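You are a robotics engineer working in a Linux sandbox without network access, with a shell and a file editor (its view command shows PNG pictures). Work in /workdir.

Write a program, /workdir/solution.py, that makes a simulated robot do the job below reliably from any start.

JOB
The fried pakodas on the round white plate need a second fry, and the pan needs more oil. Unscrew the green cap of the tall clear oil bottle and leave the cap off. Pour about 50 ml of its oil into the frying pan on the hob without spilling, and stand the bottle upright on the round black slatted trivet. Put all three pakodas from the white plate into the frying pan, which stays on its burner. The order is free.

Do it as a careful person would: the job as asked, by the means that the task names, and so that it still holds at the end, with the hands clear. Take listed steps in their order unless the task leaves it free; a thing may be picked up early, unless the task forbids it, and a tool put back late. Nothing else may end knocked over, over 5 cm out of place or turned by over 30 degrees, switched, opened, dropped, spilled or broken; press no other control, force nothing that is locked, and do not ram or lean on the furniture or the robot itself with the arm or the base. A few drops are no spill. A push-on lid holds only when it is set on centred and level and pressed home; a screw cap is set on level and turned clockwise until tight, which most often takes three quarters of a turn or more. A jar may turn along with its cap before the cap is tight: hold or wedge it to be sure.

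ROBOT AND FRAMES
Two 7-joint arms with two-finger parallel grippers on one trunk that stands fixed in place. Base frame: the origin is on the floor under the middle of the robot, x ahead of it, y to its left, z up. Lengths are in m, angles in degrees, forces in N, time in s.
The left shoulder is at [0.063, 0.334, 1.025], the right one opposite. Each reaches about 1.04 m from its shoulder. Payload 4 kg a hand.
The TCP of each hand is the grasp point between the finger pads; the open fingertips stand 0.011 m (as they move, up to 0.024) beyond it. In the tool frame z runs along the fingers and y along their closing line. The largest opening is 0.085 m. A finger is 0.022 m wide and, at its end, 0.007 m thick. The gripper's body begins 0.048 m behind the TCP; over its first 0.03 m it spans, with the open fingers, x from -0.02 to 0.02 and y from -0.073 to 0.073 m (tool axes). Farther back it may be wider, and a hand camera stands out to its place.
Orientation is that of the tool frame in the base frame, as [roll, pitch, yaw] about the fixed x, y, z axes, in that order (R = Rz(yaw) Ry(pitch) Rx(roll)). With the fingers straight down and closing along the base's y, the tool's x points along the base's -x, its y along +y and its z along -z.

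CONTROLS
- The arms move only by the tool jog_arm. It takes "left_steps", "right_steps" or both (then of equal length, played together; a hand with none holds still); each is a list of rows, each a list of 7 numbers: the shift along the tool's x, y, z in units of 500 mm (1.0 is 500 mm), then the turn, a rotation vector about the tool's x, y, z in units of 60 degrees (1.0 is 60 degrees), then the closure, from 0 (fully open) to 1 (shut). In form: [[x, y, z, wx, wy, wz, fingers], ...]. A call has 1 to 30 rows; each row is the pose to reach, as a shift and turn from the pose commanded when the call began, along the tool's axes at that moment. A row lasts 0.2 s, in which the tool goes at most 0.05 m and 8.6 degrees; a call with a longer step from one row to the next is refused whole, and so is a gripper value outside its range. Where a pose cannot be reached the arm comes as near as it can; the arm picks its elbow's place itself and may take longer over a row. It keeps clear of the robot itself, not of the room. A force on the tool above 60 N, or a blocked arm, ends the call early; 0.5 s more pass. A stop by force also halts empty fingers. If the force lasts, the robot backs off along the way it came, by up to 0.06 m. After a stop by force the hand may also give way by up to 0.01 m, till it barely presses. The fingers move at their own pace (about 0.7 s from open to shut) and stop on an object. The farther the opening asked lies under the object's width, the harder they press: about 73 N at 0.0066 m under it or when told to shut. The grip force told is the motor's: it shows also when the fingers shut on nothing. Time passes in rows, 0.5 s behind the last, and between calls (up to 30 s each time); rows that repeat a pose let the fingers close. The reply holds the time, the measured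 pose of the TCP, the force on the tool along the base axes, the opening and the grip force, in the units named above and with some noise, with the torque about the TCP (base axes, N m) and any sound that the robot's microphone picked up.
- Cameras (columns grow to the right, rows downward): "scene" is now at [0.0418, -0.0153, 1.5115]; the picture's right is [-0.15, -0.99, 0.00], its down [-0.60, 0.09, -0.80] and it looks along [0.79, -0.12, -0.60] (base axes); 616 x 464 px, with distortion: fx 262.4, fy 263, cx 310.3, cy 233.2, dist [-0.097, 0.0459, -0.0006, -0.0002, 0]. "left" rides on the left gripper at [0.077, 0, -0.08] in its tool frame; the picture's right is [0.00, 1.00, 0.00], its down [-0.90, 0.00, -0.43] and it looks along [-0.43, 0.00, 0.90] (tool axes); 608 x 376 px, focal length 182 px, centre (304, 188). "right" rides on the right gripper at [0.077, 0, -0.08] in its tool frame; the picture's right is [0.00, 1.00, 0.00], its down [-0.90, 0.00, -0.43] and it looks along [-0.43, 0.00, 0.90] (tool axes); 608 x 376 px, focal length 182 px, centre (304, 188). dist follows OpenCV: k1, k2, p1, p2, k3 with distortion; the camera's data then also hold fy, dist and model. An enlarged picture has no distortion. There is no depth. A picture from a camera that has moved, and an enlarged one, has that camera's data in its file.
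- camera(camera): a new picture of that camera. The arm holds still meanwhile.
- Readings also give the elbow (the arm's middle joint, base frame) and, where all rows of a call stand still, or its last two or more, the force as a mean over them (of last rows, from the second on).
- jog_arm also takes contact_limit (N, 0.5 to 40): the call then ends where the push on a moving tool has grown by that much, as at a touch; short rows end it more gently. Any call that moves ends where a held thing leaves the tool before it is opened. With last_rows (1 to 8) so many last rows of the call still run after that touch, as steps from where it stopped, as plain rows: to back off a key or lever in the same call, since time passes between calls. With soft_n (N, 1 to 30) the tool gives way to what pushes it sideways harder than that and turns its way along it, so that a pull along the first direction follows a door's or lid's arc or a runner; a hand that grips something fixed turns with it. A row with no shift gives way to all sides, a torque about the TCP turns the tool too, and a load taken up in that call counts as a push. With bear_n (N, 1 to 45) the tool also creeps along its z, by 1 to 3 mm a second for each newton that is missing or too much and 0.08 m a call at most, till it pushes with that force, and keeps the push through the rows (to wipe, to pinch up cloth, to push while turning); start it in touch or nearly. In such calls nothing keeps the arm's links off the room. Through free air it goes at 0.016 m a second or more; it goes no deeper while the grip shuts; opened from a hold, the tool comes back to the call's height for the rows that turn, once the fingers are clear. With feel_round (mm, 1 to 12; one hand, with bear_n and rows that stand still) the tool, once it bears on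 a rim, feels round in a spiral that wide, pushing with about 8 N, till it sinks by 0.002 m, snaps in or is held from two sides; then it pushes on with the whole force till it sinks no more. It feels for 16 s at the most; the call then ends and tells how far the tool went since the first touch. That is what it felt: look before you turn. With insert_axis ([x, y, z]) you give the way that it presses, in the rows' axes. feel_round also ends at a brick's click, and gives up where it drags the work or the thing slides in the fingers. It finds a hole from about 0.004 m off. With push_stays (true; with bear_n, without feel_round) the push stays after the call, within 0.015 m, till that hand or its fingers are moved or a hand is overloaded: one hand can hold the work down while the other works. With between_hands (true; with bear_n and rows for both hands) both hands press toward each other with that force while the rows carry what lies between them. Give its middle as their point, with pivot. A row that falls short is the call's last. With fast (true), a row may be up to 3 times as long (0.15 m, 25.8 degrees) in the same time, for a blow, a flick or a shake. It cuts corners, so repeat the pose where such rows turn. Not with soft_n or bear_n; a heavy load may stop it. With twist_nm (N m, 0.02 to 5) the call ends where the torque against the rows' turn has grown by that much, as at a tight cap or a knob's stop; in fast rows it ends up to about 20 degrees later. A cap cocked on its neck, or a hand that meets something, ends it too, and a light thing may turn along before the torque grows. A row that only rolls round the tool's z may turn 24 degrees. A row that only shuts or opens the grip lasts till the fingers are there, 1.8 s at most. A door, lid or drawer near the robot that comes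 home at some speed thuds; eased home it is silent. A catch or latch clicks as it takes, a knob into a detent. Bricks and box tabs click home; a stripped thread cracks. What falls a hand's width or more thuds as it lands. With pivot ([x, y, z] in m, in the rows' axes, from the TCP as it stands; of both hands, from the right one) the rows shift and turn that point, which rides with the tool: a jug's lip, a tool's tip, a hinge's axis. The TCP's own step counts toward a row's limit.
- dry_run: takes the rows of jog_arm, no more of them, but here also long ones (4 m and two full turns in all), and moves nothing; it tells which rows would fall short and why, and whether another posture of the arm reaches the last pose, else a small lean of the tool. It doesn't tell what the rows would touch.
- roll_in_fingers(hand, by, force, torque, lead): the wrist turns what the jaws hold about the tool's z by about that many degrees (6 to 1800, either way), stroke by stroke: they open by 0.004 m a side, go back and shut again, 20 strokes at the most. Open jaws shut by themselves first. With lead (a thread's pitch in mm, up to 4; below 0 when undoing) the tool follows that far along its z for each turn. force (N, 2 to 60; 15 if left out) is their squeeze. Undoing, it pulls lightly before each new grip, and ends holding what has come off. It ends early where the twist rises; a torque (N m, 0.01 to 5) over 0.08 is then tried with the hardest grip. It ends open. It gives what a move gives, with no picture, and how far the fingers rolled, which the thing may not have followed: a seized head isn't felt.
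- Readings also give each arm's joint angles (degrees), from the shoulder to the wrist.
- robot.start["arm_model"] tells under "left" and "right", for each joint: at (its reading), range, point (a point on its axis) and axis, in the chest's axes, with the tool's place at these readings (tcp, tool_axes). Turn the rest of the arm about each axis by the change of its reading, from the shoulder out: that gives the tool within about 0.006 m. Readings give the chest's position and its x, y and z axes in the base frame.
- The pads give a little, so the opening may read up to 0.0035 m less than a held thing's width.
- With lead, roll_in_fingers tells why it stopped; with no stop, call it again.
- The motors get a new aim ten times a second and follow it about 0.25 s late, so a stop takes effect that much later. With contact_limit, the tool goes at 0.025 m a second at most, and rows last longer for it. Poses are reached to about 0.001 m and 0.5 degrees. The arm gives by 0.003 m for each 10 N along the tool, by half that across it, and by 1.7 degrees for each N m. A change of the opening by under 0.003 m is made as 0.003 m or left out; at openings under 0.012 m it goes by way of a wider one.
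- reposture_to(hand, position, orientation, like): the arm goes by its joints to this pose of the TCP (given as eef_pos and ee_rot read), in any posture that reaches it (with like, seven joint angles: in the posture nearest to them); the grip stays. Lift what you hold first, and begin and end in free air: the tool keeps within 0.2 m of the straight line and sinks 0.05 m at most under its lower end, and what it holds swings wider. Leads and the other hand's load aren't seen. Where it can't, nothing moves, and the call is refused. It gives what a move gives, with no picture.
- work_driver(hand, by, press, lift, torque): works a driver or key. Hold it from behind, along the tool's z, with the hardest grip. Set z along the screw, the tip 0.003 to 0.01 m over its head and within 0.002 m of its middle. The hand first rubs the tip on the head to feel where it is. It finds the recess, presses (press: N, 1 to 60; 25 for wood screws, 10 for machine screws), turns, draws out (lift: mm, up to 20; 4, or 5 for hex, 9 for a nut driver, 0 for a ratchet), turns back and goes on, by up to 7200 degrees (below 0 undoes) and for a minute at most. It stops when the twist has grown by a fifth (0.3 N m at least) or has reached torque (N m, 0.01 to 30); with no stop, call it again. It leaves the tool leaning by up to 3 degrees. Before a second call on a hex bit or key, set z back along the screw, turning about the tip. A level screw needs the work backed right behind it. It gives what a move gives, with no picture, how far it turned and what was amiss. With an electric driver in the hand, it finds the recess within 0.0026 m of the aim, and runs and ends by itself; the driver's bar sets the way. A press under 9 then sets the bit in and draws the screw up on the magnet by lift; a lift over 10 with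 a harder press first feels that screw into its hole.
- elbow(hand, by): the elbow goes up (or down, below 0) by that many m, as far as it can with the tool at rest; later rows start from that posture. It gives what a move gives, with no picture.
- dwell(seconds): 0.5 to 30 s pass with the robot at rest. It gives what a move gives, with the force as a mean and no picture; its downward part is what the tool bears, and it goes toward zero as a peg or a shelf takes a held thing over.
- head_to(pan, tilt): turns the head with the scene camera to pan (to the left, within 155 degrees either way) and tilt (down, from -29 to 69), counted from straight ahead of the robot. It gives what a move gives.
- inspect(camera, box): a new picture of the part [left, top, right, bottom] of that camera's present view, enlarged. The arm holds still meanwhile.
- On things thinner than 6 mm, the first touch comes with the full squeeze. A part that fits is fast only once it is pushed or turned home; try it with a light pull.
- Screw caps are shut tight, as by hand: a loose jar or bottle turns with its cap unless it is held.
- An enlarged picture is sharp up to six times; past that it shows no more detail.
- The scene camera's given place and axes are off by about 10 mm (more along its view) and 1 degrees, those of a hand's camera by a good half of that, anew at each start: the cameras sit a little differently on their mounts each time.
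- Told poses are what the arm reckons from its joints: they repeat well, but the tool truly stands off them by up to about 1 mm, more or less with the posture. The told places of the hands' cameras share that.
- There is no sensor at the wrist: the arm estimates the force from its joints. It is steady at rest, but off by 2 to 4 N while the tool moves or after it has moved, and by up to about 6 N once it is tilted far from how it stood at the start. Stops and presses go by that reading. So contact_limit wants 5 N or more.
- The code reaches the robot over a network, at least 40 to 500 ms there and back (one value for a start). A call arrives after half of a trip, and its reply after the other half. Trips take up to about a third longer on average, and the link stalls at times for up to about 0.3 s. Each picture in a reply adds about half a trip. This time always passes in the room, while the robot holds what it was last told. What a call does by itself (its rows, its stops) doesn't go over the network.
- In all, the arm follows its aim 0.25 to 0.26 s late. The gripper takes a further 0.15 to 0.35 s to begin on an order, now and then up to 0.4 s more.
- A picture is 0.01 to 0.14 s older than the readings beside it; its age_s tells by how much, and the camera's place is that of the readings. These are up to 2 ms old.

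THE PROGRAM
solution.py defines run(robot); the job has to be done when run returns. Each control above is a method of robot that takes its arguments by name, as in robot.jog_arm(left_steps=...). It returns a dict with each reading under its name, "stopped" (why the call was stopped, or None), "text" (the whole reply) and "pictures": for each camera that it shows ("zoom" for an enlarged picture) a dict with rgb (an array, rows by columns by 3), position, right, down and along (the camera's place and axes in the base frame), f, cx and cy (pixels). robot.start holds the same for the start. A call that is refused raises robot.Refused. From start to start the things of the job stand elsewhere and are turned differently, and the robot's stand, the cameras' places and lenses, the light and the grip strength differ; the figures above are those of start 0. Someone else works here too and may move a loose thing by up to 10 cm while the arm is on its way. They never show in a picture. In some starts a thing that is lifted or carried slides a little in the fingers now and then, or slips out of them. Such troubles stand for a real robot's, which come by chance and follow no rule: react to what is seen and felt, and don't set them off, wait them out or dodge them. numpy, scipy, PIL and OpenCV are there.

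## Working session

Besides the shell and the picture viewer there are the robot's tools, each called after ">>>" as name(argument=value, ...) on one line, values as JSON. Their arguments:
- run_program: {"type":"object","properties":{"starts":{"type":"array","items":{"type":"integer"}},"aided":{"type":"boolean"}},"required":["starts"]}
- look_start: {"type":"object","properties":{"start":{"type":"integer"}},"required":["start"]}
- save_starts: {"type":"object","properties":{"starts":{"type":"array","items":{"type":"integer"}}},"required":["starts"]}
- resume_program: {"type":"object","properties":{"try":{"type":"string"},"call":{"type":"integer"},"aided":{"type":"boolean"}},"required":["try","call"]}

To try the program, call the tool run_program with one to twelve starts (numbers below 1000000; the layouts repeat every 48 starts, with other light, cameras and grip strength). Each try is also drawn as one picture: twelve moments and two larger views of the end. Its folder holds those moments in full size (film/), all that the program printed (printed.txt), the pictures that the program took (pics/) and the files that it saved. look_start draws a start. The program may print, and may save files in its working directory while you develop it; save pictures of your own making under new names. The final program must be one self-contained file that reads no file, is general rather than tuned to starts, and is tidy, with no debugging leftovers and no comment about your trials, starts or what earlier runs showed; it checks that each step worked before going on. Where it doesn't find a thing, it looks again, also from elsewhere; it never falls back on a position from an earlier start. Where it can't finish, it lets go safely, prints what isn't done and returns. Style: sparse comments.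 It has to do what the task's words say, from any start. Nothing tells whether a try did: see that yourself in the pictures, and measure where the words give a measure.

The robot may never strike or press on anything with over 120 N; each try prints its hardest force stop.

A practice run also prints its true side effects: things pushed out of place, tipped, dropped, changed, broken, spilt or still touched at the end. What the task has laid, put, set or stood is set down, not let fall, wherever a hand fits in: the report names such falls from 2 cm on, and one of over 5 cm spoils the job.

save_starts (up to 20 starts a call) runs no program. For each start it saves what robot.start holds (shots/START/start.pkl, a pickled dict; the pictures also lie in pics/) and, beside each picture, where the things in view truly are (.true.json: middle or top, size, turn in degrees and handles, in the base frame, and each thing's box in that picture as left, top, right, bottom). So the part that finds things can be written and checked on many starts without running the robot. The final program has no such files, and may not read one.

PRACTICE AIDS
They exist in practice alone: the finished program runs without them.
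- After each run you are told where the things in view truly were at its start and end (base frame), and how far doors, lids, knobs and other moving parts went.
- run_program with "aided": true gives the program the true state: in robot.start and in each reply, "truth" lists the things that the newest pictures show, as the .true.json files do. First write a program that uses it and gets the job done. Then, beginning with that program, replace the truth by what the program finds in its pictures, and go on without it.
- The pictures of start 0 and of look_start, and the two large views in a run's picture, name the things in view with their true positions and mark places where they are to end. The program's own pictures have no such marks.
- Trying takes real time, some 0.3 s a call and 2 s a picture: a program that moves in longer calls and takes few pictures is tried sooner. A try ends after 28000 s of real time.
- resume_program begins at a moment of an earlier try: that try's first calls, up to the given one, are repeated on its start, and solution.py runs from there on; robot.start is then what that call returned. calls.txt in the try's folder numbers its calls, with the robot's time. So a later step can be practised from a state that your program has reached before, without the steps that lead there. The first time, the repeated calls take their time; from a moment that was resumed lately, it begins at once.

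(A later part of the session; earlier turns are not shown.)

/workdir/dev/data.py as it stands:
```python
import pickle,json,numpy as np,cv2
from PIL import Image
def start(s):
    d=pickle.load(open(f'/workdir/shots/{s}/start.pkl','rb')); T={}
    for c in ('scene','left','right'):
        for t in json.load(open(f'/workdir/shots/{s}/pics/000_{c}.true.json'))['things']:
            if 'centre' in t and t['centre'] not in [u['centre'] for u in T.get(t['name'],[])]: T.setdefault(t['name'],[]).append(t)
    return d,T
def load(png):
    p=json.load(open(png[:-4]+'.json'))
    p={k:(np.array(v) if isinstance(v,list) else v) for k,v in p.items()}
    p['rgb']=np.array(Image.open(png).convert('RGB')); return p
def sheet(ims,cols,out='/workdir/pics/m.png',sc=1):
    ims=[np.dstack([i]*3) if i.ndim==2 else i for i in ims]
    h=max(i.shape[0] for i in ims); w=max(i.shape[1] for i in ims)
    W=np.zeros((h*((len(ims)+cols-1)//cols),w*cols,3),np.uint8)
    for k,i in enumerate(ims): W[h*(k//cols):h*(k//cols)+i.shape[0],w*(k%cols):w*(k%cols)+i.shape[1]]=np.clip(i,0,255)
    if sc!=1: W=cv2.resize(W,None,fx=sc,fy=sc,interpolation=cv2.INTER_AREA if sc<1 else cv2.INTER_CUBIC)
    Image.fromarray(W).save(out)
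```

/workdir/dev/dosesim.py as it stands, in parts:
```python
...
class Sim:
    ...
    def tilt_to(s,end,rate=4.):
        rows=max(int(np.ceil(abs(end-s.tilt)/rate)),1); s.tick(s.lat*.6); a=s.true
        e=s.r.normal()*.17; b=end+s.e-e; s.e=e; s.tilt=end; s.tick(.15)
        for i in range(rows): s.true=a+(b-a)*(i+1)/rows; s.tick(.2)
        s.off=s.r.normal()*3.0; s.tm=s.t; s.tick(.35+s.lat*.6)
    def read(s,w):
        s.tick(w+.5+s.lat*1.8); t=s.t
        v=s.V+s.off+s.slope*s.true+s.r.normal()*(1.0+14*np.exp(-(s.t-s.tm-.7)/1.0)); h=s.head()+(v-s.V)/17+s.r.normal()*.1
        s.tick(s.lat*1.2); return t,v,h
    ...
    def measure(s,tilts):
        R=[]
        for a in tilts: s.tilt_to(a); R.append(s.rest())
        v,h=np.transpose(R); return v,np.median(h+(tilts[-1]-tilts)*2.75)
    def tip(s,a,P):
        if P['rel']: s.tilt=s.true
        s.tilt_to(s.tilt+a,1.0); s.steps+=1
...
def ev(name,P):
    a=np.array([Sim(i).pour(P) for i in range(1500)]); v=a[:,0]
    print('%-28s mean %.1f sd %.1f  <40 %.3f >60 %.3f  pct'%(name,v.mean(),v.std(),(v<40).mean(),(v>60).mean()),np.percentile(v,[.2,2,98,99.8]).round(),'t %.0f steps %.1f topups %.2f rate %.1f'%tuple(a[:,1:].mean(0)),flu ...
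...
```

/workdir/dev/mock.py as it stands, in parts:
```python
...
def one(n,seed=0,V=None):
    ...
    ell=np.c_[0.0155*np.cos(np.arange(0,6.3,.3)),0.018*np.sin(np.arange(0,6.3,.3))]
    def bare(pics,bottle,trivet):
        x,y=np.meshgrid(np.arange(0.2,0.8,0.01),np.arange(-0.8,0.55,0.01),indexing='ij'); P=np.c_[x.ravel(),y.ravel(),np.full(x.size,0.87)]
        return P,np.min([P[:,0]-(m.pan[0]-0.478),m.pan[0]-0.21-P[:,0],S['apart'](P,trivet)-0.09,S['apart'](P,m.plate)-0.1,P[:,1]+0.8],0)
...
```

```bash
cd /workdir/dev; grep -n "def bare" -A6 mock.py; sed -i 's/def bare(pics,/def bare(pics,edge,/' mock.py; timeout 560 python3 mock.py 12 13 6 19 2>&1 | tail -20
```

```text
132:    def bare(pics,bottle,trivet):
133-        x,y=np.meshgrid(np.arange(0.2,0.8,0.01),np.arange(-0.8,0.55,0.01),indexing='ij'); P=np.c_[x.ravel(),y.ravel(),np.full(x.size,0.87)]
134-        return P,np.min([P[:,0]-(m.pan[0]-0.478),m.pan[0]-0.21-P[:,0],S['apart'](P,trivet)-0.09,S['apart'](P,m.plate)-0.1,P[:,1]+0.8],0)
135-    S.update(find_pan=lambda *a,**k:m.pan.copy(),find_plate=lambda *a,**k:m.plate.copy(),find_trivet=lambda *a,**k:m.trivet.copy(),mount_error=lambda p:np.zeros(6),bare_worktop=bare,find_facing=lambda *a:m.byaw,
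136-      find_cap=lambda p,a=None:m.bottle+[0,0,0.276],find_pakodas=lambda p,z,a:[(S['at_height'](k,z),k[:2]+ell) for k in m.pak if ins(k,a)])
137-    if os.path.exists('/workdir/dev/mock_extra.py'): exec(open('/workdir/dev/mock_extra.py').read())
138-    err=''
12 t 643 after pour 213 calls 475 pics 179 V0 332 poured 44.1 inpan 3 off 0.000  
13 t 650 after pour 133 calls 349 pics 128 V0 347 poured 50.0 inpan 3 off 0.000  
6 t 578 after pour 106 calls 329 pics 115 V0 367 poured 51.9 inpan 3 off 0.000  
19 t 665 after pour 210 calls 445 pics 165 V0 311 poured 41.2 inpan 3 off 0.000  
Poured about 55 ml of oil.
Poured about 52 ml of oil.
Poured about 41 ml of oil.
Not done: pouring 50 ml of oil (about 40 ml were poured)
```

```bash
cd /workdir/dev; cat mock_extra.py; sed -n 138,151p mock.py; timeout 560 python3 mock.py 19 2>&1 | tail -2; grep -A200 "POURED" /tmp/log.txt | grep -v "rise" | cut -c1-150 | head -150
```

```text
import scipy.optimize as so
m.V=m.V0=V or m.rng.uniform(300,480)
thr=m.rng.normal(1.9,0.9); slope=m.rng.normal()*1.0
def level_of(foot,axes,V,S=S,so=so): return so.brentq(lambda l:S['oil_volume'](foot,axes,l)-V,foot[2]-0.1,foot[2]+0.3,xtol=2e-5)
def tick(dt,m=m,S=S,thr=thr,level_of=level_of):
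    n=max(1,int(dt/0.15))
    for _ in range(n):
        if m.held['left'] and m.held['left'][0]=='bottle' and m.R['left'][2,0]<0.2:
            foot,axes=S['held_bottle'](m.p['left'],m.R['left'],np.zeros(4))
            h=1000*(level_of(foot,axes,m.V)-(foot+axes@S['LIP'])[2])-thr
            m.hl=getattr(m,'hl',-5); m.hl+=(h-m.hl)*min(1,dt/n/0.35)
            if m.hl>0: m.V-=m.k*0.16*m.hl**2.5*dt/n; m.tpour=m.tpour or m.t
        m.t+=dt/n
    return (m.V0-m.V)*0.009025
m.tick=tick
oldfollow=m.follow
def follow(h,p,R,m=m,oldfollow=oldfollow):
    if h=='left': m.tmove=m.t; m.off=m.rng.normal()*3.5
    oldfollow(h,p,R)
m.follow=follow
def oil(pic,foot,axes,m=m,level_of=level_of,slope=slope):
    tilt=np.degrees(np.arccos(axes[2,0]))
    return level_of(foot,axes,m.V+m.off+slope*(tilt-88)+m.rng.normal()*(1.5+18*np.exp(-(m.t-m.tmove-0.7)/1.0)))
S.update(find_seat=lambda *a:np.zeros(4),find_oil_level=oil)
    err=''
    try: S['run'](m)
    except Exception: err=traceback.format_exc()[-420:]
    return n,m,err
def line(n):
    n,m,err=one(n)
    w={}
    for x in m.warn: w.setdefault(x[0],x)
    return '%d t %.0f after pour %.0f calls %d pics %d V0 %.0f poured %.1f inpan %d off %.3f %s %s'%(n,m.t,m.t-(m.tpour or m.t),m.calls,m.pics,m.V0,m.V0-m.V,sum(np.linalg.norm((k-m.pan)[:2])<0.07 for k in m.pak),np.linalg.norm(m.bottle-m.trivet),list(w.values()) or '',err)
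if __name__=='__main__':
    import multiprocessing,warnings; warnings.simplefilter('ignore')
    if len(sys.argv)==1: print(dict(zip(TS[10:50:3].astype(int).tolist(),VRET[10:50:3].round().tolist())))
    with multiprocessing.Pool(2) as P:
        for l in P.imap(line,list(map(int,sys.argv[1:])) or range(48)): print(l,flush=True)
19 t 665 after pour 210 calls 445 pics 165 V0 311 poured 41.2 inpan 3 off 0.000  
Not done: pouring 50 ml of oil (about 40 ml were poured)
[306 512.5] POURED 36.2 [310.449 306.322 310.914 311.664 310.063] [281.751 275.023 274.165 271.237 269.587] [88.418 88.768 89.118 89.468 89.818]
[309 515.7]    gauge tilt 92.60 V 257.7 head 2.01 force 35.5
[311 517.4]    gauge tilt 92.60 V 267.5 head 2.59 force 34.3
[311 517.4]   dose left 9.6 rate 0.0
[313 519.0]    gauge tilt 92.60 V 267.5 head 2.59 force 36.6
[313 519.0]   dose left 9.6 rate 0.0
[315 520.6]    gauge tilt 92.60 V 265.6 head 2.48 force 35.5
[315 520.6]   dose left 7.7 rate 0.0
[317 522.1]    gauge tilt 92.60 V 266.0 head 2.50 force 35.5
[317 522.1]   dose left 8.1 rate 0.0
[319 523.7]    gauge tilt 92.60 V 266.3 head 2.52 force 35.5
[319 523.7]   dose left 8.4 rate 0.2
[322 526.2]    gauge tilt 92.81 V 262.2 head 2.84 force 35.5
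[324 527.8]    gauge tilt 92.81 V 271.8 head 3.41 force 35.5
[324 527.8]   dose left 13.9 rate 0.0
[326 529.3]    gauge tilt 92.81 V 270.3 head 3.32 force 36.6
[326 529.3]   dose left 12.4 rate 0.0
[328 530.9]    gauge tilt 92.81 V 271.4 head 3.38 force 35.5
[328 530.9]   dose left 13.5 rate 0.0
[330 532.6]    gauge tilt 92.81 V 271.4 head 3.38 force 36.6
[330 532.6]   dose left 13.5 rate 0.0
[332 534.2]    gauge tilt 92.81 V 270.0 head 3.30 force 37.7
[332 534.2]   dose left 12.2 rate 0.3
[335 536.8]    gauge tilt 93.31 V 261.0 head 4.09 force 38.8
[337 538.4]    gauge tilt 93.31 V 257.8 head 3.90 force 39.9
[337 538.4]   dose left -0.1 rate 2.0
[341 543.6]    gauge tilt 88.35 V 269.1 head -9.09 force 41.0
[343 545.2]    gauge tilt 88.35 V 268.4 head -9.13 force 42.1
[346 549.2]    gauge tilt 88.96 V 271.4 head -7.24 force 38.8
[348 550.8]    gauge tilt 88.96 V 268.0 head -7.45 force 39.9
[351 554.9]    gauge tilt 88.82 V 268.3 head -7.82 force 42.1
[353 556.5]    gauge tilt 88.82 V 267.4 head -7.88 force 41.0
[356 560.6]    gauge tilt 89.55 V 265.6 head -5.94 force 41.0
[358 562.1]    gauge tilt 89.55 V 267.6 head -5.82 force 42.1
[361 566.2]    gauge tilt 89.98 V 265.6 head -4.72 force 41.0
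[363 567.8]    gauge tilt 89.98 V 262.7 head -4.90 force 42.1
[363 567.8] POURED 43.3 [310.449 306.322 310.914 311.664 310.063] [268.791 269.702 267.862 266.586 264.18 ] [88.418 88.768 89.118 89.468 89.818]
[366 570.8]    gauge tilt 92.61 V 270.7 head 2.82 force 41.0
[368 572.4]    gauge tilt 92.61 V 261.1 head 2.25 force 41.0
[368 572.4]   dose left 3.2 rate 6.0
[372 577.4]    gauge tilt 88.08 V 268.0 head -9.94 force 39.9
[374 578.9]    gauge tilt 88.08 V 270.3 head -9.80 force 41.0
[377 583.0]    gauge tilt 88.66 V 268.2 head -8.28 force 41.0
[379 584.6]    gauge tilt 88.66 V 267.3 head -8.34 force 41.0
[382 588.7]    gauge tilt 89.47 V 264.8 head -6.21 force 39.9
[384 590.3]    gauge tilt 89.47 V 267.5 head -6.05 force 41.0
[387 594.4]    gauge tilt 89.43 V 273.2 head -5.79 force 41.0
[389 596.0]    gauge tilt 89.43 V 273.4 head -5.77 force 39.9
[392 600.1]    gauge tilt 89.86 V 272.0 head -4.66 force 41.0
[394 601.6]    gauge tilt 89.86 V 270.9 head -4.73 force 41.0
[394 601.6] POURED 39.5 [310.449 306.322 310.914 311.664 310.063] [269.17  267.764 266.152 273.289 271.472] [88.418 88.768 89.118 89.468 89.818]
[397 604.5]    gauge tilt 92.67 V 260.7 head 2.36 force 41.0
[399 606.0]    gauge tilt 92.67 V 255.2 head 2.04 force 41.0
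[399 606.0]   dose left -2.7 rate 3.7
[403 611.1]    gauge tilt 88.35 V 263.7 head -9.46 force 42.1
[405 612.7]    gauge tilt 88.35 V 263.9 head -9.44 force 41.0
[408 616.7]    gauge tilt 88.82 V 270.8 head -7.67 force 42.1
[410 618.3]    gauge tilt 88.82 V 269.8 head -7.73 force 42.1
[413 622.5]    gauge tilt 89.21 V 269.7 head -6.63 force 41.0
[415 624.0]    gauge tilt 89.21 V 270.2 head -6.60 force 39.9
[418 628.1]    gauge tilt 89.57 V 275.6 head -5.25 force 41.0
[420 629.6]    gauge tilt 89.57 V 272.4 head -5.45 force 43.2
[423 633.8]    gauge tilt 89.96 V 269.2 head -4.57 force 41.0
[425 635.3]    gauge tilt 89.96 V 268.9 head -4.59 force 41.0
[425 635.3] POURED 39.9 [310.449 306.322 310.914 311.664 310.063] [263.803 270.282 269.941 273.974 269.038] [88.418 88.768 89.118 89.468 89.818]
[428 640.1] NOT DONE pouring 50 ml of oil about 40 ml were poured
[430 641.9] trivet [ 0.484 -0.024  0.888]
[433 643.1] in hand 0.0785 71.50000000000006 (array([36.941,  0.006, -2.03 ]), 0, np.float64(-100.0042021867251))
[437 651.4]  trivet [ 0.484 -0.024  0.888]
[438 651.4] in hand 0.0785 71.50000000000006 (array([36.917, -0.011, -2.053]), 0, np.float64(-160.00420203594152))
[440 657.0]    ! jog_arm contact {}
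[440 657.0] stood [ 0.016 -0.021 -0.7  ] [0. 0. 0. 0.]
[445 664.3] end True [{'name': 'sunflower oil bottle', 'centre': [0.4839951121730758, -0.023948140491703337, 1.0242115294382923], 'yaw': np.float64(-1
```

```bash
cd /workdir; for s in 962 968 977; do echo == $s; awk '/POURED/{n++} n==1' runs/035_start$s/log.txt | grep -v "rise\|dose left" | awk '{ if ($3=="gauge") printf "%s t%s V%s h%s f%s | ", $2,$5,$7,$9,$11; else print substr($0,1,40)}' | fold -w 220; echo; done; cat dev/dosesim2.py; sed -n 1,62p dev/dosesim.py
```

```text
== 962
[354 576.6] POURED 45.5 [370.356 370.055
579.6] t91.51 V327.0 h3.18 f-853.2 | 581.1] t91.51 V326.0 h3.13 f-853.2 | 582.6] t91.51 V326.1 h3.13 f-852.1 | 584.1] t91.51 V326.2 h3.13 f-851.0 | 585.5] t91.51 V326.3 h3.14 f-852.1 | 587.0] t91.51 V326.3 h3.13 f-854.3 
| 589.4] t92.10 V320.9 h4.38 f-783.4 | 590.9] t92.10 V321.8 h4.45 f-780.1 | 592.4] t92.10 V318.4 h4.25 f-776.7 | 597.4] t86.89 V313.7 h-10.45 f-842.1 | 598.9] t86.89 V313.7 h-10.45 f-839.9 | 602.7] t86.82 V314.3 h-10.60 
f-763.4 | 604.2] t86.82 V314.2 h-10.60 f-764.5 | 608.2] t87.39 V318.5 h-8.74 f-730.2 | 609.7] t87.39 V318.6 h-8.73 f-729.1 | 613.6] t87.90 V317.9 h-7.33 f-565.1 | 615.1] t87.90 V318.1 h-7.32 f-564.0 | 619.0] t87.91 V316.
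9 h-7.37 f-597.2 | 620.5] t87.91 V316.5 h-7.39 f-600.6 | 
== 968
[356 531.2] POURED 45.9 [429.376 431.743
533.7] t90.35 V380.9 h3.17 f-441.0 | 534.9] t90.35 V381.9 h3.23 f-439.9 | 536.1] t90.35 V379.7 h3.11 f-441.0 | 537.3] t90.35 V378.4 h3.03 f-443.2 | 541.9] t85.22 V374.5 h-11.42 f-493.1 | 543.1] t85.22 V374.6 h-11.41 f-49
3.1 | 546.5] t86.11 V378.1 h-8.68 f-342.4 | 547.7] t86.11 V377.5 h-8.72 f-344.6 | 551.1] t86.04 V383.3 h-8.56 f-391.1 | 552.3] t86.04 V383.4 h-8.55 f-393.4 | 555.8] t86.62 V378.6 h-7.22 f-302.5 | 557.1] t86.62 V378.4 h-7
.23 f-301.4 | 560.6] t87.11 V382.2 h-5.63 f-313.6 | 561.8] t87.12 V382.3 h-5.60 f-314.7 | 
== 977
[294 520.0] POURED 44.8 [442.956 441.114
523.5] t90.12 V391.1 h3.13 f-331.3 | 525.3] t90.12 V389.4 h3.04 f-330.2 | 531.1] t85.26 V390.7 h-10.31 f-291.4 | 532.9] t85.26 V390.8 h-10.31 f-295.8 | 537.2] t85.76 V393.4 h-8.73 f-284.8 | 539.0] t85.77 V393.5 h-8.72 f-
283.7 | 543.2] t85.75 V387.9 h-9.10 f-429.9 | 545.1] t85.75 V388.0 h-9.10 f-428.8 | 549.3] t86.62 V393.6 h-6.33 f-425.5 | 551.2] t86.62 V393.6 h-6.33 f-416.6 | 555.5] t86.61 V384.7 h-6.89 f-414.4 | 557.2] t86.61 V384.9 h
-6.88 f-417.7 | 
from dosesim import *
import dosesim
class Sim2(Sim):
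    def dose2(s,wanted,head,P):
        s.tilt_to(s.tilt+(P['h0']+wanted/P['h1']-head)/2.75,1.0); H=[]; t0=s.t; done=0
        while s.tilt<15:
            H.append(s.read(.5 if H else 1.5))
            if len(H)<2: continue
            (then,earlier,_),(now,volume,_)=H[max(len(H)-P['n'],0)],H[-1]
            rate=np.clip((earlier-volume)/(now-then),0,8)
            out=done+max(H[0][1]-volume,0)*(now-t0)/(now-H[0][0])
            if out+P['lead']*rate>wanted-1: return
            if len(H)>P['n'] and rate<min(P['r'],(wanted-out)/P['T']):
                s.tip(P['s0']+(wanted-out)/P['s1'],P); H=[]; done=out; t0=s.t-1
    def pour(s,P):
        marks=np.array(P['marks']); before,head=s.measure(marks); poured=0
        for i in range(4):
            if i==0: s.dose(np.mean(before)-poured,50-P['short']-poured,head,P)
            elif P['mode']: s.dose2(50-poured,head,P)
            else: s.dose(np.mean(before)-poured,50-poured-P['short2'],head,P)
            s.tilt_to(marks[0]-1.5,6)
            after,head=s.measure(marks); poured=P['avg'](before-after)
            if poured>50-P['ok']: break
        return -s.V,s.t,s.steps,i,s.maxrate
dosesim.Sim=Sim2
b=dict(new,marks=[0,.35,.7,1.05,1.4],avg=np.mean,ok=5,short=0,short2=0,mode=0)
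ev('5 marks',b)
for sh in (2,4,6):
    ev(f'short {sh}',dict(b,short=sh)); ev(f'short {sh} 2',dict(b,short=sh,short2=2)); ev(f'short {sh} rel',dict(b,short=sh,mode=1,ok=4))
import numpy as np,sys
class Sim:
    def __init__(s,seed):
        s.r=r=np.random.default_rng(seed); s.V=0.; s.t=0; s.thr=r.normal(1.9,0.9); s.k=r.uniform(0.6,1.5); s.lat=r.uniform(.04,.5); s.slope=r.normal()*0.7
        s.true=s.tilt=0.; s.e=0; s.hl=-5; s.tm=-9; s.off=0; s.steps=0; s.maxrate=0
    def head(s): return -7+s.V/17+2.75*s.true
    def tick(s,dt):
        n=max(1,int(dt/.1))
        for _ in range(n):
            s.hl+=(s.head()-s.thr-s.hl)*min(1,dt/n/.35)
            if s.hl>0: q=s.k*.16*s.hl**2.5; s.V-=q*dt/n; s.maxrate=max(s.maxrate,q)
            s.t+=dt/n
    def tilt_to(s,end,rate=4.):
        rows=max(int(np.ceil(abs(end-s.tilt)/rate)),1); s.tick(s.lat*.6); a=s.true
        e=s.r.normal()*.17; b=end+s.e-e; s.e=e; s.tilt=end; s.tick(.15)
        for i in range(rows): s.true=a+(b-a)*(i+1)/rows; s.tick(.2)
        s.off=s.r.normal()*3.0; s.tm=s.t; s.tick(.35+s.lat*.6)
    def read(s,w):
        s.tick(w+.5+s.lat*1.8); t=s.t
        v=s.V+s.off+s.slope*s.true+s.r.normal()*(1.0+14*np.exp(-(s.t-s.tm-.7)/1.0)); h=s.head()+(v-s.V)/17+s.r.normal()*.1
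        s.tick(s.lat*1.2); return t,v,h
    def rest(s):
        last=s.read(2)
        for _ in range(5):
            x=s.read(.5)
            if abs(x[1]-last[1])<6: return np.mean([x[1:],last[1:]],0)
            last=x
        return np.array(last[1:])
    def measure(s,tilts):
        R=[]
        for a in tilts: s.tilt_to(a); R.append(s.rest())
        v,h=np.transpose(R); return v,np.median(h+(tilts[-1]-tilts)*2.75)
    def tip(s,a,P):
        if P['rel']: s.tilt=s.true
        s.tilt_to(s.tilt+a,1.0); s.steps+=1
    def dose(s,volume,wanted,head,P):
        goal=volume-wanted
        s.tilt_to(s.tilt+(P['h0']+wanted/P['h1']-head)/2.75,1.0); H=[]
        while s.tilt<15:
            H.append(s.read(.5))
            if len(H)<2: continue
            (then,earlier,_),(now,volume,_)=H[max(len(H)-P['n'],0)],H[-1]
            rate=np.clip((earlier-volume)/(now-then),0,8)
            if volume-P['lead']*rate<goal+P['m']: return
            if len(H)>P['n'] and rate<min(P['r'],(volume-goal)/P['T']):
                s.tip(P['s0']+min(volume-goal,wanted)/P['s1'],P); H=[]
    def pour(s,P):
        marks=np.array(P['marks']); before,head=s.measure(marks); poured=0
        for i in range(4):
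            s.dose(np.mean(before)-poured,50-poured,head,P)
            s.tilt_to(marks[0]-1.5,6)
            after,head=s.measure(marks); poured=P['avg'](before-after)
            if poured>50-P['ok']: break
        return -s.V,s.t,s.steps,i,s.maxrate
old=dict(rel=0,h0=3.2,h1=20,n=3,lead=1.6,m=1,r=1.0,T=1e-3,s0=.25,s1=47,marks=[0,.7,1.4],avg=np.median,ok=7)
new=dict(old,rel=1,h0=2.8,h1=20,n=5,r=.9,T=20,s0=.2,s1=120)
def ev(name,P):
    a=np.array([Sim(i).pour(P) for i in range(1500)]); v=a[:,0]
    print('%-28s mean %.1f sd %.1f  <40 %.3f >60 %.3f  pct'%(name,v.mean(),v.std(),(v<40).mean(),(v>60).mean()),np.percentile(v,[.2,2,98,99.8]).round(),'t %.0f steps %.1f topups %.2f rate %.1f'%tuple(a[:,1:].mean(0)),flush=True)
if __name__=='__main__':
    ev('old',old); ev('new',new)
    for k,v in [('h0',2.4),('n',4),('lead',1.2),('lead',2.0),('m',2),('avg',np.mean),('ok',5),('ok',9),('s1',80),('marks',[0,.4,.8,1.1,1.4])]: ev(f'{k} {getattr(v,"__name__",v)}',dict(new,**{k:v}))
```

```bash
cd /workdir/dev; cat > dosesim3.py <<'EOF'
from dosesim import *
import dosesim
class Sim2(Sim):
    def dose(s,volume,wanted,head,P,least):
        goal=volume-wanted
        s.tilt_to(s.tilt+(P['h0']+wanted/P['h1']-head)/2.75,1.0); H=[]; n=0
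        while s.tilt<15:
            H.append(s.read(.5 if H else P['w0'])); n+=1
            if len(H)<2: continue
            (then,earlier,_),(now,volume,_)=H[max(len(H)-P['n'],0)],H[-1]
            rate=np.clip((earlier-volume)/(now-then),0,8)
            if n>=least and volume-P['lead']*rate<goal+P['m']: return
            if len(H)>P['n'] and rate<min(P['r'],(volume-goal)/P['T']):
                s.tip(P['s0']+min(volume-goal,wanted)/P['s1'],P); H=[]
    def pour(s,P):
        marks=np.array(P['marks']); before,head=s.measure(marks); poured=0
        for i in range(4):
            s.dose(np.mean(before)-poured,52-(2 if i==0 else 0)-poured,head,P,P['least'](i))
            s.tilt_to(marks[0]-1.5,6)
            after,head=s.measure(marks); poured=np.sort(before-after)[1:-1].mean()
            if poured>52-P['ok']: break
        return -s.V,s.t,s.steps,i,s.maxrate
dosesim.Sim=Sim2
b=dict(new,marks=[0,.35,.7,1.05,1.4],ok=5.5,least=lambda i:2,w0=.5)
ev('now',b)
ev('least 3',dict(b,least=lambda i:3))
ev('least 4',dict(b,least=lambda i:4))
ev('least 2+i',dict(b,least=lambda i:2+i))
ev('w0',dict(b,w0=1.5))
ev('w0 least 3',dict(b,w0=1.5,least=lambda i:3))
EOF
time python3 dosesim3.py
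```

```text
now                          mean 50.8 sd 4.0  <40 0.001 >60 0.020  pct [41. 44. 60. 66.] t 122 steps 1.6 topups 0.56 rate 4.7
least 3                      mean 51.1 sd 4.3  <40 0.001 >60 0.030  pct [40. 44. 61. 69.] t 121 steps 1.6 topups 0.52 rate 4.7
least 4                      mean 51.3 sd 4.5  <40 0.001 >60 0.037  pct [42. 44. 63. 74.] t 121 steps 1.6 topups 0.50 rate 4.7
least 2+i                    mean 51.2 sd 4.2  <40 0.001 >60 0.029  pct [41. 44. 61. 69.] t 121 steps 1.6 topups 0.53 rate 4.7
w0                           mean 51.2 sd 4.3  <40 0.000 >60 0.036  pct [42. 44. 61. 69.] t 120 steps 1.5 topups 0.47 rate 4.6
w0 least 3                   mean 51.4 sd 4.5  <40 0.000 >60 0.046  pct [42. 44. 63. 73.] t 119 steps 1.5 topups 0.45 rate 4.6
real	0m11.035s
user	0m11.095s
sys	0m0.024s
```

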